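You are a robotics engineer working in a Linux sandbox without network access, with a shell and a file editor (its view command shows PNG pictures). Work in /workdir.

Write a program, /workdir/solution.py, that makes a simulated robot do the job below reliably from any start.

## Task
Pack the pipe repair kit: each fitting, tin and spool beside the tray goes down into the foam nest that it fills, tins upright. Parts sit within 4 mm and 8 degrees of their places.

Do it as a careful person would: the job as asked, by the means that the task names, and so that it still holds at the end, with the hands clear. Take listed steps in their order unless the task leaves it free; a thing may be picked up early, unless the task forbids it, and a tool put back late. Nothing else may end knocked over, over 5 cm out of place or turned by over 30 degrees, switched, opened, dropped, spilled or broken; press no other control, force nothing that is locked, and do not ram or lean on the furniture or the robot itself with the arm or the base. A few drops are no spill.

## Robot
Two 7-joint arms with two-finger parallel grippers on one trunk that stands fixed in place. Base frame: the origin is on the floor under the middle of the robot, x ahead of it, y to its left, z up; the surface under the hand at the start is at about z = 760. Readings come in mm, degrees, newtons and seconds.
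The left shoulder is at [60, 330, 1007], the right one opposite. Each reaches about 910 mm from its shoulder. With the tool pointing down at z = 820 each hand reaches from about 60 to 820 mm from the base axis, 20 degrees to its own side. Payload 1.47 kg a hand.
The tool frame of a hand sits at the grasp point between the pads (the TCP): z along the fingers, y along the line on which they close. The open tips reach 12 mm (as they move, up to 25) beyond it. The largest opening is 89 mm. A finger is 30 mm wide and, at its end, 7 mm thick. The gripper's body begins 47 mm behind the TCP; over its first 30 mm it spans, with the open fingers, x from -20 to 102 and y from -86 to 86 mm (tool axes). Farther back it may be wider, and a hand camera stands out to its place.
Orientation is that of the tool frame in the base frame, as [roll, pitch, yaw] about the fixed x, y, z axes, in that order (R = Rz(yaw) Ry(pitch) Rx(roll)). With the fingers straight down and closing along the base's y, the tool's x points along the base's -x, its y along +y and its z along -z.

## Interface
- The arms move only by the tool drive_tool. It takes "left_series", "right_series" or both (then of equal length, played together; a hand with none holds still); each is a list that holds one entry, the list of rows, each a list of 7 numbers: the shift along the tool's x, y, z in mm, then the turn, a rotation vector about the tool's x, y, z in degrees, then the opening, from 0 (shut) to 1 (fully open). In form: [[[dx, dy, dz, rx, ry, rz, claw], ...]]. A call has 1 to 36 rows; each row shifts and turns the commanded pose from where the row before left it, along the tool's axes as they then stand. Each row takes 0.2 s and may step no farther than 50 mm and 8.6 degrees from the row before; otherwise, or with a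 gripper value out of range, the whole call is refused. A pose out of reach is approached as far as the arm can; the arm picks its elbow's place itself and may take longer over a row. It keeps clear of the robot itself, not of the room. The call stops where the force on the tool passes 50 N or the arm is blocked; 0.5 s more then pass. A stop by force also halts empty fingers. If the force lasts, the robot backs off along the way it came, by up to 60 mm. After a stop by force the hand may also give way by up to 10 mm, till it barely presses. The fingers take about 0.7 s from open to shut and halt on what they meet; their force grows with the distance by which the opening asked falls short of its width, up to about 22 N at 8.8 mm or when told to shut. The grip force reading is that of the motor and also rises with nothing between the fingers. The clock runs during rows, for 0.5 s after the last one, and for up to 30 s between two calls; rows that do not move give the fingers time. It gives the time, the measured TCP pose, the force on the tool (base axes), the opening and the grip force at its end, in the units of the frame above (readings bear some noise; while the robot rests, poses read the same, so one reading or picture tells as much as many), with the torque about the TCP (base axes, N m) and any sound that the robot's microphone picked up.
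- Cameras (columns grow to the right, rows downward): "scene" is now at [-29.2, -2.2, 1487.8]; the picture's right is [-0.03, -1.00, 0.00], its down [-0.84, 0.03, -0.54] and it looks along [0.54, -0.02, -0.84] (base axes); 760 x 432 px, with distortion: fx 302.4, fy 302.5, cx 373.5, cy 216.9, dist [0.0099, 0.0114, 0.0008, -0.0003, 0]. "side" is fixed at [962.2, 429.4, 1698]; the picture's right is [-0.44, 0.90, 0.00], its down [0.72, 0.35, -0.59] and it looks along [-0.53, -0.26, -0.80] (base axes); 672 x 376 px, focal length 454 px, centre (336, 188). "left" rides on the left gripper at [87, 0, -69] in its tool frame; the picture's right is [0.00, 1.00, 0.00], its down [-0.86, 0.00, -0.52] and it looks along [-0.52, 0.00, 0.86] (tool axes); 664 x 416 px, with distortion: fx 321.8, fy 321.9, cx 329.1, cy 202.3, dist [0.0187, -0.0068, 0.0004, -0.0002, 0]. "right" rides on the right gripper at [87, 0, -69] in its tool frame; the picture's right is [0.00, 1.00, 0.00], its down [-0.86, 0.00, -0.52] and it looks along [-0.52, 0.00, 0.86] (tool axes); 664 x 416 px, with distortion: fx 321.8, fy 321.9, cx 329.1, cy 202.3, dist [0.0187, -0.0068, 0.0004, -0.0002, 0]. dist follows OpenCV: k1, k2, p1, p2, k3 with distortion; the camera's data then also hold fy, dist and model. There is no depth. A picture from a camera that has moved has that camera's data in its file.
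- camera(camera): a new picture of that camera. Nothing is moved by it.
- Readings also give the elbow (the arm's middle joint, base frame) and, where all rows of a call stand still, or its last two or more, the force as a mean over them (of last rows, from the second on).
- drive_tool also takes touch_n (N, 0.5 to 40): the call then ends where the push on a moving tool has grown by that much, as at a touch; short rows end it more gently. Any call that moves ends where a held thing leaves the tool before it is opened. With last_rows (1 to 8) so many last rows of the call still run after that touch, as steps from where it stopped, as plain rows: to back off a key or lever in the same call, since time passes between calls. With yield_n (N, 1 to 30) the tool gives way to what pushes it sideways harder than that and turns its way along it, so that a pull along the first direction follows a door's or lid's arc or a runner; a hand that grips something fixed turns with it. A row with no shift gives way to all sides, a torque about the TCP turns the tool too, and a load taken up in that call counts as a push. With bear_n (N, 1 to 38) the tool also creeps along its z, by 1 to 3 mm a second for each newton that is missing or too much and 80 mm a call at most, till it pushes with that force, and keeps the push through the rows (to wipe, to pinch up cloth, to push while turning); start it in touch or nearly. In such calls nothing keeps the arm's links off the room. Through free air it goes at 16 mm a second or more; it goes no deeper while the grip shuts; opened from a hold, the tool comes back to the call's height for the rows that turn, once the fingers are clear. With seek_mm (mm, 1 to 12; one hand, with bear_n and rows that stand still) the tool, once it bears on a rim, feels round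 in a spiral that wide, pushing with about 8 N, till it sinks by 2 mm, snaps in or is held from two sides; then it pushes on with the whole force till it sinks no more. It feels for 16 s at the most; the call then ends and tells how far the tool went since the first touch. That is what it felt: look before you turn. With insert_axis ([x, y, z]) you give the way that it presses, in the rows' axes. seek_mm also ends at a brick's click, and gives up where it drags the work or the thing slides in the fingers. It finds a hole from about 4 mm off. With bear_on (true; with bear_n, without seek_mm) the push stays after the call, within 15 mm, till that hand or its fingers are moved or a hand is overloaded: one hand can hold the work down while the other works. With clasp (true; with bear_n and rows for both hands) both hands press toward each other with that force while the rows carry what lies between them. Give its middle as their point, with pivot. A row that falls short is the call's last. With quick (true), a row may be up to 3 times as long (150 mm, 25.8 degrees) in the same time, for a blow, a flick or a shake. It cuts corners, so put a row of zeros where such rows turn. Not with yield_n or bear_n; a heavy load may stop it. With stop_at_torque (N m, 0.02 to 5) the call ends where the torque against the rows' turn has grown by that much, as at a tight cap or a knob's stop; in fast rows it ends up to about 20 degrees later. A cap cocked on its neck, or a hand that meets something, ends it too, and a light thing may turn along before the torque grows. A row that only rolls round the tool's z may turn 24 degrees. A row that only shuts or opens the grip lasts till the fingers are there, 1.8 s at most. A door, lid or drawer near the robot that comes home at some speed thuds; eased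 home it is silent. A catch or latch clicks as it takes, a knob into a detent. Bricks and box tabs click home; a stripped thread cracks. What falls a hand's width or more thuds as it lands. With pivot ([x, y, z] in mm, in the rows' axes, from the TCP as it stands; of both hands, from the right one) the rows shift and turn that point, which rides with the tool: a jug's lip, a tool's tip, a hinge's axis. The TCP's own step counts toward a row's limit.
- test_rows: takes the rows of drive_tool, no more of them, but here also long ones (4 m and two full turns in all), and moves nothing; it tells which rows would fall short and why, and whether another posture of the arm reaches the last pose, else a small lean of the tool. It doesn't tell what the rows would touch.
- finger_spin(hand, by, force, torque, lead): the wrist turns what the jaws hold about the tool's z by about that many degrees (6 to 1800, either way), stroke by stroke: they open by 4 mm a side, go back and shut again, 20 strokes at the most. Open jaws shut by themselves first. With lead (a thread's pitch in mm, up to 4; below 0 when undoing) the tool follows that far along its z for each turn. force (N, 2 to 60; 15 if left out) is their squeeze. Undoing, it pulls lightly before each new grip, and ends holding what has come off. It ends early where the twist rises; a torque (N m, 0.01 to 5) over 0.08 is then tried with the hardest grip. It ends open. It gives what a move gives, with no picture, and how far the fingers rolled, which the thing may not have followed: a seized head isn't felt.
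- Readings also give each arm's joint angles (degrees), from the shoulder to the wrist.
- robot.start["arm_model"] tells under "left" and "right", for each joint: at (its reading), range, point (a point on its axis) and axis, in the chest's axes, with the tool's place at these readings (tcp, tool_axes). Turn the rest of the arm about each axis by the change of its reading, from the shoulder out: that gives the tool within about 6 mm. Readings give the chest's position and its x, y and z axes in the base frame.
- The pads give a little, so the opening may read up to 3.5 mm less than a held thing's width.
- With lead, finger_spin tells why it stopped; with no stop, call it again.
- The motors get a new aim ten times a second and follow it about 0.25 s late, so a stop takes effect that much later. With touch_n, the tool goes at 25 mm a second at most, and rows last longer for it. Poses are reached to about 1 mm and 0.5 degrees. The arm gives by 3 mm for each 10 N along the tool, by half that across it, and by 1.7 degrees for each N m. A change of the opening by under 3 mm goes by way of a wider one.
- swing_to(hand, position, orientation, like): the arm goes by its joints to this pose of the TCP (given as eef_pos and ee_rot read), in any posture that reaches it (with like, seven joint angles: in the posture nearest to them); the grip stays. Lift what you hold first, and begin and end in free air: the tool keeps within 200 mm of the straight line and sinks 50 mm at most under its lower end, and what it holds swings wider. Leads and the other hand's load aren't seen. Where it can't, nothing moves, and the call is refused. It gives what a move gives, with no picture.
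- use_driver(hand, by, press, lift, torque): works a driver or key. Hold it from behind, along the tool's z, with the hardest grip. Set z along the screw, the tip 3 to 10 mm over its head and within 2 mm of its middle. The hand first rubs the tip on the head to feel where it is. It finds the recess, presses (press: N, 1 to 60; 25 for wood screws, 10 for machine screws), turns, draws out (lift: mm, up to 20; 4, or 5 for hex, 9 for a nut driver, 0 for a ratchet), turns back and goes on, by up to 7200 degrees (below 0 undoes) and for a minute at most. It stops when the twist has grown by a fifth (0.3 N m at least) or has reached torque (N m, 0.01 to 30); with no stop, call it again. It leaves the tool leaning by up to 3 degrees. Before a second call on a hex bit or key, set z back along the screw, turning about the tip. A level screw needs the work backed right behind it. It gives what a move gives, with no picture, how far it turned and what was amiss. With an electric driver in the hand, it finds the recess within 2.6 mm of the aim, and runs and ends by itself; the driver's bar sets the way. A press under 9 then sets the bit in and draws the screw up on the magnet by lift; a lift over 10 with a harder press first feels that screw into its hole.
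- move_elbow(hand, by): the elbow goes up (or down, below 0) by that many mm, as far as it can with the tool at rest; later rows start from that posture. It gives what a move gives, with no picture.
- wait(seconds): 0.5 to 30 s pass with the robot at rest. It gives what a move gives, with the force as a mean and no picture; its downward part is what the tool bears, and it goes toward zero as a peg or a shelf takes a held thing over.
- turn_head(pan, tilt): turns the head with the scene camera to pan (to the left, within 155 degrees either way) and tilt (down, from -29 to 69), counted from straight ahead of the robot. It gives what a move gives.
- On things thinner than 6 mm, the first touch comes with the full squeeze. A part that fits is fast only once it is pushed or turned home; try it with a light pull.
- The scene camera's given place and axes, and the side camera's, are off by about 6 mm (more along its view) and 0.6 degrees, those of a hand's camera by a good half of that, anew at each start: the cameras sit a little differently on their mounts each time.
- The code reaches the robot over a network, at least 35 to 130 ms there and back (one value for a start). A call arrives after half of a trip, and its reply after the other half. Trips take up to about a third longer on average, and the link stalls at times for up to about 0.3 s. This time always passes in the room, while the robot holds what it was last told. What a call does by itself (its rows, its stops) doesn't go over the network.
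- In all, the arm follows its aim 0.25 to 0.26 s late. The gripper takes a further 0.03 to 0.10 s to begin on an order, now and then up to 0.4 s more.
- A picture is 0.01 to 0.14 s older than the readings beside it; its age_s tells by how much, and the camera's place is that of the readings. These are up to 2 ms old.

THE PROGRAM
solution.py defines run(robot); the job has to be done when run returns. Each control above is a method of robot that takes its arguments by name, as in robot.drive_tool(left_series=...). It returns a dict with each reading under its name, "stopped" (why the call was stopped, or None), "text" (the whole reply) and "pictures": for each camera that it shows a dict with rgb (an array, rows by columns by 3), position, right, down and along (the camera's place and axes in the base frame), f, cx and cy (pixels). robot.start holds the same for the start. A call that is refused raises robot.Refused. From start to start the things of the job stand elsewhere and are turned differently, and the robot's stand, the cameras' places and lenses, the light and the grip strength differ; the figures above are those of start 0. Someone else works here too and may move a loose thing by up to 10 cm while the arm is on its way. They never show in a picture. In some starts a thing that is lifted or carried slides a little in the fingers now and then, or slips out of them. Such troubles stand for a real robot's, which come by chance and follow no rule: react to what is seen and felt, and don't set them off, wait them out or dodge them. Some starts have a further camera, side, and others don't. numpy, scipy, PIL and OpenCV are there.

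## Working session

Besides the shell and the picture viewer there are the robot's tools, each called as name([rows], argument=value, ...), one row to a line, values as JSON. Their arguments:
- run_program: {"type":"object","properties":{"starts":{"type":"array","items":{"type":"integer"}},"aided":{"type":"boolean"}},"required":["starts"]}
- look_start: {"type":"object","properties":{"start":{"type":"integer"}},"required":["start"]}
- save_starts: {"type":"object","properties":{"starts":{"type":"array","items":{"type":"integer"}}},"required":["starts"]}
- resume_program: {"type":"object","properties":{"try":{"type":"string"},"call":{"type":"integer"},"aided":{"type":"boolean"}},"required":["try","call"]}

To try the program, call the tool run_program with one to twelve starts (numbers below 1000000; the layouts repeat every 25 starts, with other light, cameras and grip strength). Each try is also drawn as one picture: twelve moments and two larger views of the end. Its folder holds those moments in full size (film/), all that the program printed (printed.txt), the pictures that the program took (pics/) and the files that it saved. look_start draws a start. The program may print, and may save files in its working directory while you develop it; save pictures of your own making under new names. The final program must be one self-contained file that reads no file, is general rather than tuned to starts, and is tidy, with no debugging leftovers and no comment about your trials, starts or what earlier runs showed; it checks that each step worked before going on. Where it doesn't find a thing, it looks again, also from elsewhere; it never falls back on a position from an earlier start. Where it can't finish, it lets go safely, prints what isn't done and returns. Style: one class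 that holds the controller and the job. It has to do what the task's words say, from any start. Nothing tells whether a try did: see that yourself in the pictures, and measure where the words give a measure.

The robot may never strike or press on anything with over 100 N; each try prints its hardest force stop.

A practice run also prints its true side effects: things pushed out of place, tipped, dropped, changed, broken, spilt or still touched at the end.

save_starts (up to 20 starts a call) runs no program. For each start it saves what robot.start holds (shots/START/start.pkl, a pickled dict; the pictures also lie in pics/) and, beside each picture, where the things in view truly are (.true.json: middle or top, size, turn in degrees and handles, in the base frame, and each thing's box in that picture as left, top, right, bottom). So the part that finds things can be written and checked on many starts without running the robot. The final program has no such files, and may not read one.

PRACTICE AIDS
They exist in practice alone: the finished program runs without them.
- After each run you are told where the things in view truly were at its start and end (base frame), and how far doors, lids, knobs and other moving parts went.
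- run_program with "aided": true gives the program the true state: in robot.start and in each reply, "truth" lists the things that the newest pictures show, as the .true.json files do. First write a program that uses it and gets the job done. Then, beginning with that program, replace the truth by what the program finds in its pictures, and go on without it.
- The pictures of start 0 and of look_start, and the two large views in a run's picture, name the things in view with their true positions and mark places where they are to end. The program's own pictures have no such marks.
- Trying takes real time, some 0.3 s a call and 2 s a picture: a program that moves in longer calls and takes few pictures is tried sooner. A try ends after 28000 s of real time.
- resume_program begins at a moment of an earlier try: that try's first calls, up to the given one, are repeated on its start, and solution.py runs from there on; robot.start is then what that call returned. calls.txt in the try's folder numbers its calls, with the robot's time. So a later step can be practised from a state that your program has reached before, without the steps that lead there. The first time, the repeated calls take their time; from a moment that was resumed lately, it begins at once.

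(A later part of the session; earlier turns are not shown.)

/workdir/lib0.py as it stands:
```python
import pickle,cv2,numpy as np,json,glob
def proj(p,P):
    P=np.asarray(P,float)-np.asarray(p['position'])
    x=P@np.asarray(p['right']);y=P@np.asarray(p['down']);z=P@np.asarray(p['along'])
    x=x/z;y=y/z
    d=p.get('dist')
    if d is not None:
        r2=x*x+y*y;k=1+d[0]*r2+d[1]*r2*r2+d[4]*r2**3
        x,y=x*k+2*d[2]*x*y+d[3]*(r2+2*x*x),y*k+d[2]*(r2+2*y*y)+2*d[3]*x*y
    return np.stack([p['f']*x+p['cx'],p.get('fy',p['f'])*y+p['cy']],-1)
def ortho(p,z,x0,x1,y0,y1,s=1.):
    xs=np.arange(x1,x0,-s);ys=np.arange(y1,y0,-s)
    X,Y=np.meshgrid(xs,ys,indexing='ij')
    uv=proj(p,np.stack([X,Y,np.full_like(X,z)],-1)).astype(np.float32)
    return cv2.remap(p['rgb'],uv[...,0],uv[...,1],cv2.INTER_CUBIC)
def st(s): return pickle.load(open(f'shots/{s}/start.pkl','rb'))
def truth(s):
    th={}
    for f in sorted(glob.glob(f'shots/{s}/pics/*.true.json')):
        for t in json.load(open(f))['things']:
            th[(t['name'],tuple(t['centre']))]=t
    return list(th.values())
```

```bash
cd /workdir && cat src/c_arm.py src/d_job.py src/z_dev.py
```

```text
# ------------------------------------------------------------------ the arms

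HANDS = ("left", "right")
SIDE = {"left": 1, "right": -1}
OTHER = {"left": "right", "right": "left"}
SHOULDER = {hand: np.array([60.0, 330.0 * SIDE[hand], 1007.0]) for hand in HANDS}
CAMERA, CAMERA_AXIS = np.array([87.0, 0.0, -69.0]), np.array([-0.516, 0.0, 0.856])
DOWN = pose(roll=180)
SWING_HEIGHT = TABLE + 165


def tool_pose(at, yaw, lean=0.0):
    """Fingers down, the camera on the side of yaw; with lean the fingers point toward that side."""
    return pose(at, yaw, -lean) @ DOWN


def viewpoint(target, yaw, lean, distance):
    """The tool pose from which the hand's camera looks at the target."""
    return tool_pose(target, yaw, lean) @ pose(-CAMERA - distance * CAMERA_AXIS)


def tool_yaw(tool):
    return heading(tool[:, 1]) + 90


def azimuth(hand, point):
    return heading(point - SHOULDER[hand])


def wrist_turn(hand, tool):
    return wrap(tool_yaw(tool) - azimuth(hand, tool[:3, 3]))


def in_reach(hand, tool):
    """Whether the wrist joint that carries the tool is neither too far from the shoulder nor too near."""
    flange = apply(tool, (0, 0, -247)) - SHOULDER[hand]
    wrist = flange - 76 * unit(flange - (flange @ tool[:3, 2]) * tool[:3, 2])
    return 140 < norm(wrist) < 640 and abs(wrist_turn(hand, tool)) < (150 if norm(wrist) > 200 else 100)


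def path(hand, start, goal, stride):
    """Poses on the straight way to the goal, along which the wrist stays clear of its stop."""
    turns = wrist_turn(hand, start), wrist_turn(hand, goal)
    leans = [pose(yaw=-tool_yaw(T)) @ pose(-T[:3, 3]) @ T for T in (start, goal)]
    bend = untwist(inv(leans[0]) @ leans[1])
    for count in range(1, 200):
        poses = [start]
        for t in np.arange(1, count + 1) / count:
            t = 0.5 * t + 0.5 * t * t * (3 - 2 * t)
            at = start[:3, 3] + t * (goal[:3, 3] - start[:3, 3])
            poses.append(pose(at, azimuth(hand, at) + turns[0] + t * (turns[1] - turns[0])) @ leans[0] @ twist(t * bend))
        steps = np.array([untwist(inv(a) @ b) for a, b in zip(poses, poses[1:])])
        if norm(steps[:, :3], axis=1).max() <= stride and norm(steps[:, 3:], axis=1).max() <= 8.4:
            break
    return list(steps)


def twins(kind):
    """The turns about z that leave the part looking the same."""
    return [pose(yaw=yaw) for yaw in np.arange(0, 360, 360 / (kind.turns or 24))]


def holds(kind):
    """The ways to hold a part: the tool's pose in the part's frame, and the openings before, during and after."""
    return [Record(tool=tool_pose((x, y, tip + tip_length(width)), closing + turn), width=width,
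                   cost=2.0 * (width > kind.grips[0][3]),
                   approach=min(width + 16, FULL_OPENING), release=width + 7)
            for x, y, closing, width, tip in kind.grips for turn in ((90, -90) if kind.turns % 2 else (90,))]


# ------------------------------------------------------------------ the job


class Trouble(Exception):
    """A step did not work; the hand has to let go and look again."""


class Packer:
    def __init__(self, robot):
        self.robot, self.reading = robot, robot.start
        self.claw = {hand: 1.0 for hand in HANDS}
        self.mount, self.wood = {}, {}
        self.tray = self.table = None
        self.parts = []
        self.parked = set()

    # ---- moving

    def tool(self, hand):
        return pose(self.reading[hand + "_eef_pos"], *self.reading[hand + "_ee_rot"][::-1])

    def opening(self, hand):
        return self.reading[hand + "_width"]

    def drive(self, hand, steps, **limits):
        """Plays the steps; gives the reason if they were cut short."""
        rows = [[*map(float, step), self.claw[hand]] for step in steps]
        for first in range(0, len(rows), 36):
            self.reading = self.robot.drive_tool(**{hand + "_series": [rows[first:first + 36]]}, **limits)
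            if self.reading["stopped"]:
                return self.reading["stopped"]
        return None

    def move(self, hand, *goals):
        """Goes through the poses in free air."""
        poses = (self.tool(hand), *goals)
        steps = [step for start, goal in zip(poses, poses[1:]) for step in path(hand, start, goal, 45) + [np.zeros(6)]]
        stopped = self.drive(hand, steps)
        if stopped:
            raise Trouble(stopped)

    def feel(self, hand, goal, stride=5.0, force=4.0):
        """Goes slowly toward the pose; tells whether something was touched on the way."""
        return bool(self.drive(hand, path(hand, self.tool(hand), goal, stride), touch_n=force))

    def trim(self, hand, goal, tolerance):
        """Corrects the hand's place till it is that near to the goal, seen from above."""
        for _ in range(3):
            error = untwist(inv(goal) @ self.tool(hand))
            if norm((goal - self.tool(hand))[:2, 3]) < tolerance and norm(error[3:]) < tolerance:
                return
            self.move(hand, goal)

    def grip(self, hand, opening):
        self.claw[hand] = min(opening / FULL_OPENING, 1.0)
        self.drive(hand, [np.zeros(6)])

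    def rise(self, hand):
        below = SWING_HEIGHT - self.tool(hand)[2, 3]
        if below > 8:
            self.move(hand, raised(self.tool(hand), below))

    def swing(self, hand, goal):
        """Takes the empty hand to a pose high over the table, with the elbow up."""
        self.rise(hand)
        side = SIDE[hand]
        like = [-side * azimuth(hand, goal[:3, 3]), 0, 0, 115, 0, 65, side * wrist_turn(hand, goal)]
        angles = Rotation.from_matrix(goal[:3, :3]).as_euler("xyz", degrees=True)
        try:
            self.reading = self.robot.swing_to(hand=hand, position=goal[:3, 3].tolist(),
                                               orientation=angles.tolist(), like=like)
        except self.robot.Refused:
            self.move(hand, goal)

    def park(self, hand):
        if hand not in self.parked:
            self.swing(hand, tool_pose((300, 520 * SIDE[hand], 1000), 100 * SIDE[hand]))
            self.parked.add(hand)

    def use(self, hand):
        """Clears the table for this hand."""
        self.park(OTHER[hand])
        self.parked.discard(hand)

    # ---- seeing

    def picture(self, hand):
        view = make_view(self.robot.camera(camera=hand)["pictures"][hand], self.mount.get(hand, np.eye(4)))
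        return add_hand(view, self.tool(hand), self.opening(hand))

    def read(self, hand, view):
        view.wood, view.parts = self.wood[hand], self.parts
        read_colours(view, self.tray, self.table)
        return view

    def look(self, hand):
        return self.read(hand, self.picture(hand))

    def find_tray(self):
        self.tray = locate_tray([make_view(picture) for picture in self.robot.start["pictures"].values()])
        for pan in (0, 35, -35):
            if self.tray is None:
                for hand in HANDS:
                    self.park(hand)
                self.reading = self.robot.turn_head(pan=pan, tilt=55)
                self.tray = locate_tray([make_view(self.robot.camera(camera="scene")["pictures"]["scene"])])
        return self.tray is not None

    def tour(self, hand):
        """Pictures of the tray from several sides and of this hand's half of the table."""
        side, middle = SIDE[hand], self.tray[:3, 3]
        stops = [(middle, -90 * side, 30, 340), (middle, 0, 0, 260), (middle, 0, 30, 350)]
        stops += [((middle[0], side * y, TABLE), 90 * side, 30, 350)
                  for y in np.linspace(180, np.clip(side * middle[1] + 450, 400, 520), 3)]
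        self.use(hand)
        self.grip(hand, 0)
        views = []
        for stop in stops:
            self.swing(hand, viewpoint(*stop))
            views.append(self.picture(hand))
        return views

    def survey(self):
        tours = {}
        for hand in HANDS:
            tours[hand] = views = self.tour(hand)
            rough = locate_tray(views)
            self.tray, self.mount[hand], _ = calibrate(views, self.tray if rough is None else rough)
            self.wood[hand] = wood_colour(views, self.tray)
            for view in views:
                view.wood = self.wood[hand]
        self.table = table_outline(sum(tours.values(), []), self.tray)
        self.update([self.read(hand, view) for hand in HANDS for view in tours[hand]])

    def update(self, views):
        """Brings the list of parts in line with the views."""
        for part in list(self.parts):
            if part.nest is None:
                fit = fit_part(views, part.kind, part.T)
                if fit.shown > 0.8 and fit.quality < 0.45:
                    self.parts.remove(part)
                elif fit.shown > 0.8:
                    part.T = fit.T
        find_parts(views, self.parts, self.workable)

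    def workable(self, point):
        return any(norm(point[:2] - shoulder[:2]) < 735 for shoulder in SHOULDER.values())

    def search(self, hand, point):
        """Looks round a place from several sides."""
        self.use(hand)
        self.rise(hand)
        self.grip(hand, 0)
        views = []
        for turn, lean in ((0, 20), (70, 10), (-70, 10)):
            goal = viewpoint((*point[:2], TABLE), azimuth(hand, point) + turn, lean, 300)
            if in_reach(hand, goal):
                self.swing(hand, goal)
                views.append(self.look(hand))
        self.update(views)

    # ---- planning

    def obstacles(self, point, but):
        near = [apply(part.T, part.kind.shape.cloud) for part in self.parts
                if part is not but and norm(middle_of(part) - point) < 190]
        return np.concatenate(near + [[point - 1000 * UP]])

    def stances(self, hand, part, places, hold, opening, room):
        """For a part that lies in any of the places: (cost, place, tool pose) of the hold where it is clear."""
        found = []
        obstacles = self.obstacles(places[0][:3, 3], part)
        if not on_tray(self.tray, places[0][:3, 3]):
            obstacles = np.concatenate([obstacles, apply(self.tray, TRAY_SHAPE.cloud)])
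        for place in places:
            tool = place @ hold.tool
            if in_reach(hand, tool) and in_reach(hand, raised(tool, 60)):
                gap = hand_gap(tool, opening, obstacles)
                if gap > room:
                    found.append((1.5 * max(room + 7 - gap, 0) + abs(wrist_turn(hand, tool)) / 200, place, tool))
        return found

    def plan(self, hand, part, targets):
        """The cheapest way for the hand to take the part to one of the targets, (nest, pose) pairs."""
        best, now = None, wrist_turn(hand, self.tool(hand))
        for hold in holds(part.kind):
            picks = self.stances(hand, part, [part.T @ twin for twin in twins(part.kind)], hold, hold.approach, 2)
            for nest, target in targets if picks else []:
                puts = self.stances(hand, part, [target @ twin for twin in twins(part.kind)], hold, hold.release, 0.5)
                for (pick_cost, source, pick), (put_cost, place, put) in product(picks, puts):
                    turn = wrist_turn(hand, pick)
                    cost = (hold.cost + pick_cost + put_cost + abs(turn - now) / 60
                            + abs(wrist_turn(hand, put) - turn) / 40 + norm(put[:2, 3] - pick[:2, 3]) / 200)
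                    if best is None or cost < best.cost:
                        best = Record(cost=cost, hand=hand, part=part, hold=hold, source=source, place=place, nest=nest)
        return best

    def free_nests(self, kind):
        used = [part.nest for part in self.parts]
        return [(k, self.tray @ T) for k, (fits, T) in enumerate(NESTS) if fits is kind and k not in used]

    def free_spots(self, part):
        """Clear places on the table, nearest to the part first, that both hands reach."""
        spots = []
        for spot in level_grid(25.0, TABLE).reshape(-1, 3):
            if (all(250 < norm((spot - shoulder)[:2]) < 670 for shoulder in SHOULDER.values())
                    and cv2.pointPolygonTest(np.float32(self.table), spot[:2], True) > part.kind.radius + 10
                    and not on_tray(self.tray, spot, part.kind.radius + 5)
                    and all(norm((middle_of(other) - spot)[:2]) > part.kind.radius + other.kind.radius + 15
                            for other in self.parts if other is not part)):
                spots.append(spot)
        spots.sort(key=lambda spot: norm(spot - middle_of(part)))
        return [(None, pose(spot)) for spot in spots[:4]]

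    def next_plan(self):
        """Low parts go in before tall ones, and the hand at work goes on while it can."""
        hands = sorted(HANDS, key=lambda hand: hand in self.parked)
        loose = [part for part in self.parts if part.nest is None]
        for tall in (False, True):
            group = [part for part in loose if (part.kind.height > 40) == tall]
            for hand in hands:
                plans = [self.plan(hand, part, self.free_nests(part.kind)) for part in group]
                if any(plans):
                    return min(filter(None, plans), key=lambda plan: plan.cost + plan.part.kind.height / 4)
        plans = [self.plan(hand, part, self.free_spots(part)) for part in loose for hand in hands]
        return min(filter(None, plans), key=lambda plan: plan.cost, default=None)

    # ---- handling

    def pick(self, plan):
        """Grips the part; gives its pose in the tool frame."""
        hand, part, hold = plan.hand, plan.part, plan.hold
        kind, T = part.kind, plan.source
        self.use(hand)
        self.swing(hand, raised(T @ hold.tool, SWING_HEIGHT - (T @ hold.tool)[2, 3]))
        self.claw[hand] = hold.approach / FULL_OPENING
        above = apply(T, kind.shape.corners)[:, 2].max() + 15 - apply(T @ hold.tool, (0, 0, tip_length(hold.approach)))[2]
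        self.move(hand, raised(T @ hold.tool, above))
        fit = fit_part([self.look(hand)], kind, T, reaches=(10, 6, 4, 3, 2))
        note("look", fit, T)
        if fit.quality < 0.45:
            raise Trouble(f"the {kind.name} is not where it was seen")
        part.T = T = fit.T
        self.trim(hand, raised(T @ hold.tool, above), 2.0)
        if self.feel(hand, T @ hold.tool):
            raise Trouble(f"the fingers met something beside the {kind.name}")
        self.grip(hand, 0)
        if not self.holding(hand, hold):
            raise Trouble(f"the fingers did not close on the {kind.name}")
        fit = fit_part([self.look(hand)], kind, self.tool(hand) @ inv(hold.tool), reaches=(12, 8, 5, 3, 2))
        note("grip", fit, self.tool(hand) @ inv(hold.tool), self.opening(hand))
        part.T = fit.T
        return inv(self.tool(hand)) @ fit.T

    def holding(self, hand, hold):
        return -5 < self.opening(hand) - hold.width < 2.5

    def carry(self, plan, held):
        """Takes the part to a place just over everything on its way."""
        hand, part = plan.hand, plan.part
        start, goal = self.tool(hand), plan.place @ inv(held)
        way, top = goal[:2, 3] - start[:2, 3], TABLE + FOAM_TOP
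        for other in self.parts:
            offset = middle_of(other)[:2] - start[:2, 3]
            aside = norm(offset - way * np.clip(offset @ way / (way @ way + 1), 0, 1))
            if other is not part and aside < other.kind.radius + max(part.kind.radius, plan.hold.width / 2 + 20) + 15:
                top = max(top, apply(other.T, other.kind.shape.corners)[:, 2].max())
        lifts = [top + 14 - apply(tool @ held, part.kind.shape.corners)[:, 2].min() for tool in (start, goal)]
        self.move(hand, raised(start, lifts[0]), raised(goal, lifts[1]))
        self.trim(hand, raised(goal, lifts[1]), 2.5)

    def sight(self, plan, held):
        """From one picture: the part's pose in the tool frame and where it has to go."""
        hand, part = plan.hand, plan.part
        view, tool = self.look(hand), self.tool(hand)
        part.T = tool @ held
        hidden = view.finger_mask | grown(covered(view, self.parts), 8)
        tray = align(lambda T, reach: [tray_edges(view, T, hidden, reach)], self.tray, self.tray,
                     (3, 3, 0.3, 0.05, 0.05, 0.5), (8, 5, 3, 2))
        frame = tool @ pose((0, 0, 15))
        fit = fit_part([view], part.kind, part.T, (1.5, 0.5, 0.5, 0.3, 0.5, 1), frame, (8, 5, 3, 2))
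        loose = fit_part([view], part.kind, part.T, (2, 0.5, 8, 0.5, 10, 1), frame, (16, 10, 6, 4, 3, 2))
        note("held", fit, part.T, untwist(inv(self.tray) @ tray)[[0, 1, 5]], support([tray_edges(view, tray, hidden, 3)]), frame=frame)
        note("loose", loose, part.T, frame=frame)
        if loose.quality > fit.quality + 0.08:
            fit = loose
        return inv(tool) @ fit.T, plan.place if plan.nest is None else tray @ inv(self.tray) @ plan.place

    def put(self, plan, held):
        """Lowers the part into its nest or onto the table."""
        hand = plan.hand
        depth = 0 if plan.nest is None else NEST_DEPTH
        self.feel(hand, raised(plan.place @ inv(held), depth + 6))
        for attempt in range(4):
            if not self.holding(hand, plan.hold):
                raise Trouble(f"the {plan.part.kind.name} has slipped out")
            held, place = self.sight(plan, held)
            goal = place @ inv(held)
            self.trim(hand, raised(goal, depth + 4), 0.5)
            before = (self.tool(hand) - goal)[:3, 3]
            self.feel(hand, raised(goal, -2), stride=3.0)
            left = (self.tool(hand) - goal)[2, 3]
            note("down", before, (self.tool(hand) - goal)[:3, 3], self.reading[hand + "_ft_force"])
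            if left > 9 and attempt:
                self.drive(hand, [np.zeros(6)] * 3, bear_n=8, seek_mm=3)
                left = (self.tool(hand) - goal)[2, 3]
                note("seek", (self.tool(hand) - goal)[:3, 3], self.reading["text"][:300])
            if left < 9:
                self.grip(hand, plan.hold.release)
                plan.part.T, plan.part.nest = place, plan.nest
                return
            self.move(hand, raised(self.tool(hand), 6))
        raise Trouble(f"the {plan.part.kind.name} does not go down")

    def verify(self, plan):
        hand, part = plan.hand, plan.part
        self.rise(hand)
        view = self.look(hand)
        fit = fit_part([view], part.kind, part.T, (1, 1, 0.5, 1, 1, 2))
        note("seated", fit, part.T)

    def run(self):
        if not self.find_tray():
            return
        self.survey()
        for _ in range(30):
            plan = self.next_plan()
            if plan is None:
                break
            note("PLAN", plan.hand, plan.part.kind.name, plan.nest, middle_of(plan.part), self.reading["clock"])
            try:
                held = self.pick(plan)
                self.carry(plan, held)
                self.put(plan, held)
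                self.verify(plan)
            except Trouble as trouble:
                print(trouble)
                where = self.tool(plan.hand)[:3, 3]
                self.grip(plan.hand, plan.hold.approach)
                self.search(plan.hand, where)
        for hand in HANDS:
            self.tour(hand)
            self.park(hand)


def run(robot):
    Packer(robot).run()


# ---- development recorder
import pickle, time, traceback
LOG = []; NOTES = []
def note(tag, *items, frame=None):
    out = []
    items = list(items)
    if items and hasattr(items[0], 'quality') and len(items) > 1 and np.shape(items[1]) == (4, 4):
        fit, T = items[:2]
        F = pose(apply(T, fit.kind.shape.centre)) if frame is None else frame
        items[:2] = ['q%.2f s%.2f' % (fit.quality, fit.shown), untwist(inv(F) @ fit.T @ inv(T) @ F)]
        LOG.append(('fit', tag, fit.kind.name, fit.T, T))
    for x in items:
        out.append('[' + ' '.join('%.1f' % v for v in x) + ']' if isinstance(x, (np.ndarray, list)) else '%.2f' % x if isinstance(x, float) else str(x))
    NOTES.append('%3d %s ' % (CALLS[0], tag) + ' '.join(out))
    open('notes.txt', 'a').write(NOTES[-1] + '\n')
CALLS = [0]
class Spy:
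    def __init__(s, robot): s._r = robot; s.start = robot.start; s.Refused = robot.Refused; s.last = robot.start
    def __getattr__(s, name):
        def call(**kw):
            CALLS[0] += 1
            try: r = getattr(s._r, name)(**kw)
            except s.Refused as e:
                note('REFUSED', name, str(e)[:200]); raise
            if name == 'camera':
                c = kw['camera']; p = dict(r['pictures'][c]); p['rgb'] = cv2.imencode('.png', p['rgb'])[1]
                k = s.packer
                LOG.append(('pic', CALLS[0], c, p, {a: b for a, b in k.reading.items() if a not in ('pictures', 'arm_model')}, r.get('truth'),
                            dict(tray=k.tray, table=k.table, mount=dict(k.mount), wood=dict(k.wood), parts=[(q.kind.name, q.T, q.nest) for q in k.parts])))
            else:
                LOG.append(('call', CALLS[0], name, kw, {a: b for a, b in r.items() if a != 'pictures'}))
                if r['stopped'] and 'as much as was asked' not in r['stopped']: note('STOP', r['stopped'][:150])
            return r
        return call
_print = print
def print(*a):
    note('SAY', *a); _print(*a)
def run(robot):
    spy = Spy(robot); spy.packer = k = Packer(spy)
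    try: k.run()
    except Exception: _print(traceback.format_exc()[-1500:])
    pickle.dump(LOG, open('log.pkl', 'wb'))
```

```bash
cd /workdir && cat dev.py t10.py t11.py t12.py mont.py; ls runs; ls runs/008_start0 | head -20; cat runs/008_start0/notes.txt | head -150
```

```text
import sys,time,pickle,glob,os
exec(open('/workdir/src/a_geom.py').read()+open('/workdir/src/b_vision.py').read()+open('/workdir/src/c_arm.py').read())
from lib0 import truth,st
from mont import mont
np.set_printoptions(suppress=True,precision=2,linewidth=160)
NM={'cement tin':'cement tin','primer tin':'primer tin','slip coupling':'coupling','thread tape spool':'spool','slip cross':'cross','slip tee':'tee','red-handled valve':'valve','slip elbow':'elbow','brass hex plug':'plug','pipe end cap':'cap'}
def mkview(h,p,l,mount=np.eye(4)):
    v=add_hand(make_view(p,mount),pose(l[h+'_eef_pos'],*l[h+'_ee_rot'][::-1]),l[h+'_width']);v.rgb=p['rgb'];v.hand=h
    return v
def true_parts(s):
    out=[]
    for t in truth(s%25):
        k=KINDS[NM[t['name']]];T=pose(yaw=t['yaw']);c=apply(T,k.shape.centre)
        out.append((k,pose((t['centre'][0]-c[0],t['centre'][1]-c[1],TABLE),t['yaw'])))
    return out
def draw(v,things,scale=1):
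    im=np.ascontiguousarray(v.rgb[:,:,::-1])
    if scale!=1: im=cv2.resize(im,None,fx=scale,fy=scale,interpolation=cv2.INTER_CUBIC)
    for k,T in things:
        pts,n,o=outline(k.shape,T,v.T[:3,3])
        for a,b in zip((project(v,pts)+.5)*scale-.5,o): cv2.circle(im,tuple(np.round(a).astype(int)),0,(0,255,0) if b else (255,0,255),-1)
    return im
def crop(v,im,c,half,scale=1):
    u=np.round((project(v,c)+.5)*scale).astype(int);h=int(half*scale)
    return cv2.getRectSubPix(im,(2*h,2*h),(float(u[0]),float(u[1])))
SURVEYS=sorted(glob.glob('/workdir/runs/00[67]_start*'))
def survey(r):
    L=pickle.load(open(r+'/log.pkl','rb'));V={}
    c=r+'/cal.pkl'
    if not os.path.exists(c):
        C={}
        for h in HANDS:
            vs=[mkview(*x) for x in L if x[0]==h];C[h]=calibrate(vs,locate_tray(vs))
        pickle.dump(C,open(c,'wb'))
    C=pickle.load(open(c,'rb'))
    return int(r.split('start')[1]),C['left'][0],{h:[mkview(*x,C[h][1]) for x in L if x[0]==h] for h in HANDS}
def load(r):
    """pictures of a full run: call number -> view; and the fits noted after each"""
    if not r.startswith('/'): r=sorted(glob.glob('/workdir/runs/%s*'%r))[0]
    L=pickle.load(open(r+'/log.pkl','rb'));D={};last=None
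    for e in L:
        if e[0]=='pic': last=D[e[1]]=Record(n=e[1],hand=e[2],p=e[3],l=e[4],truth=e[5],st=e[6],fits={})
        elif e[0]=='fit' and last: last.fits[e[1]]=(KINDS[e[2]],e[3],e[4])
    return D,L
def view_of(d):
    p=dict(d.p,rgb=cv2.imdecode(d.p['rgb'],1));s=d.st
    v=mkview(d.hand,p,d.l,s['mount'].get(d.hand,np.eye(4)))
    v.parts=[Record(kind=KINDS[n],T=T,nest=k) for n,T,k in s['parts']]
    if s['table'] is not None: v.wood=s['wood'][d.hand];read_colours(v,s['tray'],s['table'])
    return v
def draw_edges(v,im,e,scale=1):
    if e is None: return im
    for a,g in zip((project(v,e.points)+.5)*scale-.5,agreement(e)): cv2.circle(im,tuple(np.round(a).astype(int)),1,(0,255,0) if g>.3 else (0,0,255),-1)
    return im
from dev import *
D,L=load(sys.argv[1]);ims=[]
for n in map(int,sys.argv[3:]):
    d=D[n];v=view_of(d);im=np.ascontiguousarray(v.rgb[:,:,::-1])
    for tag,(k,T,T0) in d.fits.items():
        if tag=='loose': continue
        draw_edges(v,im,part_edges(v,k,T,3))
        if tag=='held':
            hidden=v.finger_mask|grown(covered(v,v.parts),8)
            tray=align(lambda T,r:[tray_edges(v,T,hidden,r)],v.tray,v.tray,(3,3,.3,.05,.05,.5),(8,5,3,2))
            draw_edges(v,im,tray_edges(v,tray,hidden,3))
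    cv2.putText(im,str(n),(5,15),0,.6,(255,0,255),2);ims.append(im)
mont(ims,'v/a.png',int(sys.argv[2]),1)
from dev import *
D,L=load(sys.argv[1]);ims=[];half=int(sys.argv[3]);sc=int(sys.argv[4])
for n in map(int,sys.argv[5:]):
    d=D[n];v=view_of(d)
    v.rgb=np.uint8(255*(v.rgb/255.)**.6)
    for tag,(k,T,T0) in d.fits.items():
        if tag=='loose': continue
        im=crop(v,draw(v,[(k,T)],sc),apply(T,k.shape.centre),half,sc)
        cv2.putText(im,'%d %s'%(n,tag),(5,15),0,.6,(255,0,255),2);ims.append(im)
mont(ims,'v/a.png',int(sys.argv[2]),1)
from dev import *
D,L=load(sys.argv[1]);cmd={};prev=None
def P(r,h): return pose(r[h+'_eef_pos'],*r[h+'_ee_rot'][::-1])
for e in L:
    if e[0]!='call': continue
    _,n,name,kw,r=e
    if name=='swing_to':
        h=kw['hand'];cmd[h]=pose(kw['position'],*kw['orientation'][::-1]);d=np.zeros(3)
    else:
        h=[k for k in kw if k.endswith('_series')][0].split('_')[0]
        if h not in cmd: prev=r;continue
        c0=cmd[h].copy()
        for row in kw[h+'_series'][0]: cmd[h]=cmd[h]@twist(np.array(row[:6]))
        d=(cmd[h]-c0)[:3,3]
    m=P(r,h);R=pose(yaw=-azimuth(h,m[:3,3]))[:3,:3]
    if int(sys.argv[2])<=n<=int(sys.argv[3]):
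        print(n,name[:5],'T' if 'touch_n' in kw else ' ','cmd',(R@d).round(1),'e(rad,tan,z)',(R@(m-cmd[h])[:3,3]).round(1),untwist(inv(cmd[h])@m)[3:].round(1),'dq',np.round(np.array(r[h+'_joint angles'])-prev[h+'_joint angles'],1),'dt%.1f'%(r['clock']-prev['clock']),(r['stopped'] or '')[-60:] and 'STOP')
    if r['stopped']: cmd[h]=m
    prev=r
import cv2,sys,numpy as np
def mont(fs,out,cols=2,scale=1.0):
    ims=[]
    for f in fs:
        im=cv2.imread(f) if isinstance(f,str) else f.copy()
        if scale!=1: im=cv2.resize(im,None,fx=scale,fy=scale,interpolation=cv2.INTER_AREA if scale<1 else cv2.INTER_CUBIC)
        if isinstance(f,str): cv2.putText(im,f.split('/')[-1],(5,15),0,.5,(255,0,255),1)
        ims.append(im)
    H=max(i.shape[0] for i in ims);W=max(i.shape[1] for i in ims)
    ims=[np.pad(i,((0,H-i.shape[0]),(0,W-i.shape[1]),(0,0))) for i in ims]
    while len(ims)%cols: ims.append(np.zeros_like(ims[0]))
    cv2.imwrite(out,np.vstack([np.hstack(ims[i:i+cols]) for i in range(0,len(ims),cols)]))
if __name__=='__main__':
    mont(sys.argv[3:],'/workdir/v/a.png',int(sys.argv[1]),float(sys.argv[2]))
003_start0
004_start0
005_start0
006_start1
006_start2
006_start4
007_start10
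007_start13
007_start16
007_start19
007_start23
007_start7
008_start0
calls.txt
film
film.png
log.pkl
notes.txt
pics
printed.txt
solution.py
 30 PLAN right cap 1 [241.0 35.9 773.3] 42.00
 33 look q0.85 s1.00 [0.7 -1.4 -0.0 -0.0 0.0 6.4]
 37 grip q0.72 s0.99 [-2.1 0.0 0.0 0.0 0.0 -11.7] 27.30
 40 held q0.51 s0.98 [-0.1 0.2 -0.1 -0.0 -0.1 -0.0] [0.8 -0.1 -0.4] 0.56
 40 loose q0.51 s0.98 [-0.0 0.2 -0.1 -0.0 -1.0 -0.0]
 43 down [-0.3 -0.1 19.2] [0.7 2.0 12.7] [0.3 0.2 0.1]
 45 held q0.37 s0.99 [0.4 -0.2 0.0 0.0 -0.1 0.0] [0.8 -0.2 -0.3] 0.51
 45 loose q0.37 s0.99 [0.1 -0.2 0.3 -0.0 -0.8 0.0]
 48 down [-0.2 0.0 19.5] [-1.0 -1.3 12.3] [-0.3 -0.2 -0.8]
 49 seek [5.9 -5.5 4.8] clock: 97.8
left_eef_pos: [299.9, 520.3, 1000.0]
left_ee_rot: [-179.9, -0.1, 99.8]
left_ft_force: [0.1, -0.9, 0.0]
left_mean force: [-0.03, 0.03, -0.09]
left_moment: [0.02, -0.01, 0.03]
left_width: 0.1
left_finger_force: 17.6
left_joint angles: [-37.5, -33.8, -0.6, 141.9, -0.5, 71.9, 62.0]
left_elbo
 52 seated q0.20 s0.78 [-0.1 -0.1 0.0 0.0 -0.0 -0.0]
 52 PLAN right spool 4 [339.1 -420.3 771.5] 101.10
 55 look q0.72 s1.00 [0.3 0.7 -0.0 -0.0 0.0 -4.0]
 59 grip q0.59 s0.97 [-0.9 2.3 0.0 -0.0 -0.0 0.6] 57.30
 62 held q0.76 s0.97 [-0.1 0.3 0.8 -0.0 0.7 -0.0] [4.2 -3.7 0.7] 0.52
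 62 loose q0.76 s0.97 [-0.3 0.2 0.9 -0.0 1.2 -0.0]
 65 down [0.4 0.4 19.2] [-0.3 0.6 6.2] [-0.7 0.1 0.8]
 68 seated q0.86 s0.82 [0.2 0.7 0.1 0.0 0.3 0.0]
 68 PLAN right cap 0 [345.3 -332.7 773.3] 124.00
 71 look q0.84 s1.00 [1.0 -1.1 -0.0 -0.0 -0.0 -0.0]
 75 grip q0.76 s0.85 [0.9 -1.1 -0.0 0.0 -0.0 -10.5] 26.60
 79 held q-0.05 s0.85 [-0.6 -0.0 -0.0 0.0 0.0 0.0] [5.5 -3.8 0.2] 0.49
 79 loose q-0.01 s0.88 [-0.2 -0.2 -1.7 -0.0 -3.3 -0.0]
 83 down [0.1 0.1 18.3] [0.9 0.3 15.8] [-0.4 -0.2 -0.2]
 85 held q0.03 s0.85 [-0.2 -0.1 0.0 -0.0 0.1 0.0] [5.1 -3.6 0.3] 0.52
 85 loose q0.08 s0.85 [2.4 0.1 0.5 0.0 10.5 -0.0]
 86 down [0.4 0.3 21.1] [0.2 -0.3 15.8] [0.4 0.2 -0.6]
 87 STOP stopped in row 3 (right hand): it sank and bears again, or is held from two sides; the commanded pose is now the measured one
 87 seek [-1.4 2.5 4.1] clock: 154.2
left_eef_pos: [300.1, 520.1, 1000.0]
left_ee_rot: [-179.9, -0.1, 99.8]
left_ft_force: [0.2, 0.1, -0.5]
left_mean force: [-0.02, -0.06, -0.05]
left_moment: [0.04, -0.01, 0.02]
left_width: 0.1
left_finger_force: 18.2
left_joint angles: [-37.5, -33.8, -0.6, 141.9, -0.5, 71.9, 62.0]
left_el
 90 seated q0.29 s0.79 [0.1 -0.4 0.0 0.1 0.0 -0.0]
 90 PLAN right plug 5 [298.3 10.6 775.5] 156.80
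 93 look q0.78 s1.00 [0.7 -1.1 -0.0 0.0 0.0 -0.3]
 97 grip q0.61 s0.68 [0.9 1.0 0.0 -0.0 0.0 0.2] 24.70
101 held q0.61 s0.71 [1.8 -0.3 0.3 0.0 0.0 0.0] [1.0 -2.9 0.2] 0.57
101 loose q0.70 s0.68 [-2.9 0.3 4.2 -0.1 1.7 0.1]
104 down [-0.3 0.4 18.5] [0.5 0.1 13.3] [-0.5 0.9 0.0]
106 held q0.64 s0.68 [-0.3 0.0 0.1 -0.0 0.0 0.1] [0.9 -3.0 0.0] 0.59
106 loose q0.64 s0.69 [-0.9 0.1 0.7 -0.0 0.3 0.1]
110 down [-0.3 -0.1 19.5] [-0.4 0.4 13.4] [-0.1 -0.7 -0.6]
111 STOP stopped in row 3 (right hand): it sank and bears again, or is held from two sides; the commanded pose is now the measured one
111 seek [-4.2 -0.2 -2.4] clock: 185.3
left_eef_pos: [300.0, 520.2, 1000.0]
left_ee_rot: [-179.9, -0.1, 99.8]
left_ft_force: [0.8, -0.1, -0.6]
left_mean force: [-0.03, 0.02, -0.06]
left_moment: [0.03, -0.02, 0.02]
left_width: 0.1
left_finger_force: 18.3
left_joint angles: [-37.5, -33.8, -0.6, 141.9, -0.5, 71.9, 62.0]
left_el
114 seated q0.65 s0.53 [-1.4 0.4 0.1 -0.0 -0.3 0.0]
114 PLAN right elbow 7 [285.6 298.4 776.7] 188.10
117 look q0.89 s1.00 [-0.1 -1.2 -0.0 0.0 -0.0 0.7]
120 grip q0.82 s0.90 [0.8 -0.1 -0.0 -0.0 0.0 0.5] 55.10
123 held q0.42 s0.90 [-0.2 -0.3 0.1 -0.0 -0.1 0.1] [-0.5 -3.1 -0.0] 0.70
123 loose q0.43 s0.91 [-0.6 -0.4 0.6 -0.1 -0.1 0.3]
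127 down [-0.1 0.8 18.8] [0.3 -0.3 4.2] [-0.3 -1.3 0.1]
130 seated q0.90 s0.77 [0.1 -0.8 -0.0 0.2 -0.1 0.3]
130 PLAN right cross 11 [627.9 -240.6 776.7] 207.50
133 look q0.92 s1.00 [1.1 0.7 -0.0 -0.0 -0.0 -0.5]
137 grip q0.68 s0.95 [0.9 -1.8 -0.0 -0.0 0.0 -0.2] 76.10
140 held q0.53 s0.95 [-1.9 0.3 1.1 0.0 0.4 -0.2] [-0.6 -1.8 0.1] 0.63
140 loose q0.53 s1.00 [-2.3 0.3 1.6 0.1 0.4 -0.3]
143 down [-0.1 0.1 19.2] [-0.7 1.0 14.4] [0.7 -1.0 -0.4]
145 held q0.61 s1.00 [-0.2 0.1 0.2 0.1 0.0 -0.1] [-0.5 -1.7 0.2] 0.58
145 loose q0.61 s1.00 [-0.4 0.1 0.3 0.1 -0.1 -0.1]
149 down [0.0 -1.0 19.2] [-1.1 0.3 3.3] [-1.0 -0.7 1.5]
152 seated q0.89 s0.76 [-1.1 -0.3 0.0 -0.1 -0.3 -0.5]
152 PLAN right tee 9 [312.8 -194.7 776.7] 235.70
155 look q0.92 s1.00 [0.4 -0.4 -0.0 0.0 -0.0 -0.4]
158 grip q0.72 s0.94 [-1.0 1.6 -0.0 -0.0 -0.0 -0.6] 54.70
162 held q0.71 s0.94 [-0.8 0.9 0.7 -0.1 0.0 -0.6] [0.1 -3.3 0.1] 0.86
162 loose q0.75 s0.94 [-1.3 1.1 1.6 0.1 0.6 -0.7]
166 down [-0.4 0.1 18.7] [1.0 -0.5 4.0] [-0.8 -0.3 0.3]
169 seated q0.97 s0.77 [-1.7 -0.6 0.0 -0.0 0.1 0.1]
169 PLAN left spool 3 [488.1 485.8 771.5] 260.00
173 look q0.68 s1.00 [-0.4 -0.2 -0.0 0.0 -0.0 -8.8]
177 grip q0.87 s0.98 [-0.8 -3.2 0.0 0.0 0.0 -0.3] 57.60
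180 held q0.60 s0.96 [0.2 0.2 0.0 0.0 0.2 -0.1] [-1.2 -2.8 0.0] 0.79
180 loose q0.59 s0.96 [0.8 0.1 -1.0 -0.1 1.6 -0.0]
184 down [-0.4 0.1 18.9] [0.1 -0.2 6.8] [-0.7 -0.3 0.1]
187 seated q0.86 s0.82 [1.1 1.3 -0.2 -0.0 -0.0 -0.0]
187 PLAN left plug 6 [336.3 411.9 775.5] 286.70
190 look q0.87 s1.00 [0.3 -0.8 -0.0 0.0 0.0 -0.9]
193 grip q0.82 s0.84 [0.9 0.1 -0.0 -0.0 -0.0 6.8] 27.90
196 held q0.71 s0.86 [-0.9 -0.3 -0.1 -0.0 -0.1 -0.0] [-1.4 -3.8 -0.1] 0.45
196 loose q0.73 s0.86 [-0.4 -0.3 -0.3 0.0 -1.7 -0.0]
200 down [0.6 0.8 19.2] [-0.2 0.5 15.3] [1.5 0.2 0.5]
202 held q0.72 s0.85 [0.1 0.2 0.1 -0.0 -0.0 -0.1] [-1.0 -3.2 -0.0] 0.50
202 loose q0.73 s0.87 [-1.3 0.1 1.1 -0.1 0.8 0.0]
206 down [-0.8 -0.4 18.2] [-0.2 -0.1 15.3] [-0.9 0.8 0.2]
207 STOP stopped in row 3 (left hand): it sank and bears again, or is held from two sides; the commanded pose is now the measured one
207 seek [1.2 0.1 1.0] clock: 319.8
left_eef_pos: [369.9, -29.4, 808.8]
left_ee_rot: [-179.6, -0.5, 53.9]
left_ft_force: [1.3, 1.2, 1.6]
left_mean force: [-0.88, 2.3, 5.97]
left_moment: [0.01, -0.03, -0.03]
left_width: 27.9
left_finger_force: 22.0
left_joint angles: [2.2, 22.6, 48.2, 125.4, -25.6, 42.6, 121.5]
left_elbow:
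210 seated q0.71 s0.57 [-0.1 0.2 -0.0 0.1 -0.1 -0.0]
210 PLAN left tee 10 [476.1 373.9 776.7] 322.30
213 look q0.95 s1.00 [0.2 -0.9 -0.0 0.0 -0.0 -0.4]
216 grip q0.61 s0.94 [-1.5 -0.5 -0.0 -0.0 0.0 -0.3] 54.70
219 held q0.55 s0.94 [-0.1 0.7 -0.1 -0.0 -0.0 0.9] [-1.0 -1.6 -0.1] 0.71
219 loose q0.76 s1.00 [-2.1 2.0 3.1 -0.1 0.6 -0.0]
223 down [-0.2 -0.1 19.0] [-0.7 -0.1 1.4] [-0.5 -0.2 0.7]
226 seated q0.91 s0.78 [-0.8 0.0 -0.2 -0.5 -0.3 0.1]
226 PLAN left cap 2 [578.4 340.8 773.3] 347.20
229 look q0.82 s1.00 [0.5 0.4 -0.0 -0.0 0.0 6.3]
233 grip q0.77 s0.91 [-1.1 0.1 -0.0 -0.0 0.0 1.5] 27.20
236 held q0.24 s0.91 [0.1 -0.0 0.2 0.0 0.1 -0.0] [1.5 -1.6 0.2] 0.38
236 loose q0.33 s0.92 [-2.6 -0.1 2.4 0.0 -1.4 0.0]
240 down [-0.1 0.1 18.5] [0.1 0.1 13.1] [-0.3 -0.9 0.3]
242 held q0.28 s0.91 [-0.1 0.2 0.0 0.0 -0.1 -0.0] [1.4 -1.5 0.1] 0.36
242 loose q0.28 s0.91 [-0.5 0.2 0.4 0.0 -0.9 -0.0]
244 down [0.4 0.1 18.7] [1.1 0.3 13.2] [0.0 0.1 0.6]
245 STOP stopped in row 3 (left hand): it sank and bears again, or is held from two sides; the commanded pose is now the measured one
245 seek [-1.6 1.4 1.8] clock: 376.5
left_eef_pos: [390.9, -115.0, 808.1]
left_ee_rot: [179.8, -0.6, -106.3]
left_ft_force: [0.3, -0.9, 0.5]
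left_mean force: [-0.89, 1.08, 5.87]
left_moment: [0.01, -0.02, -0.01]
left_width: 27.2
left_finger_force: 22.1
left_joint angles: [32.4, 29.4, 23.0, 107.5, -14.7, 45.7, -43.3]
left_e
248 seated q0.85 s0.78 [-1.8 0.5 0.0 0.0 -0.3 0.0]
248 PLAN left elbow 8 [660.2 140.7 776.7] 379.10
```

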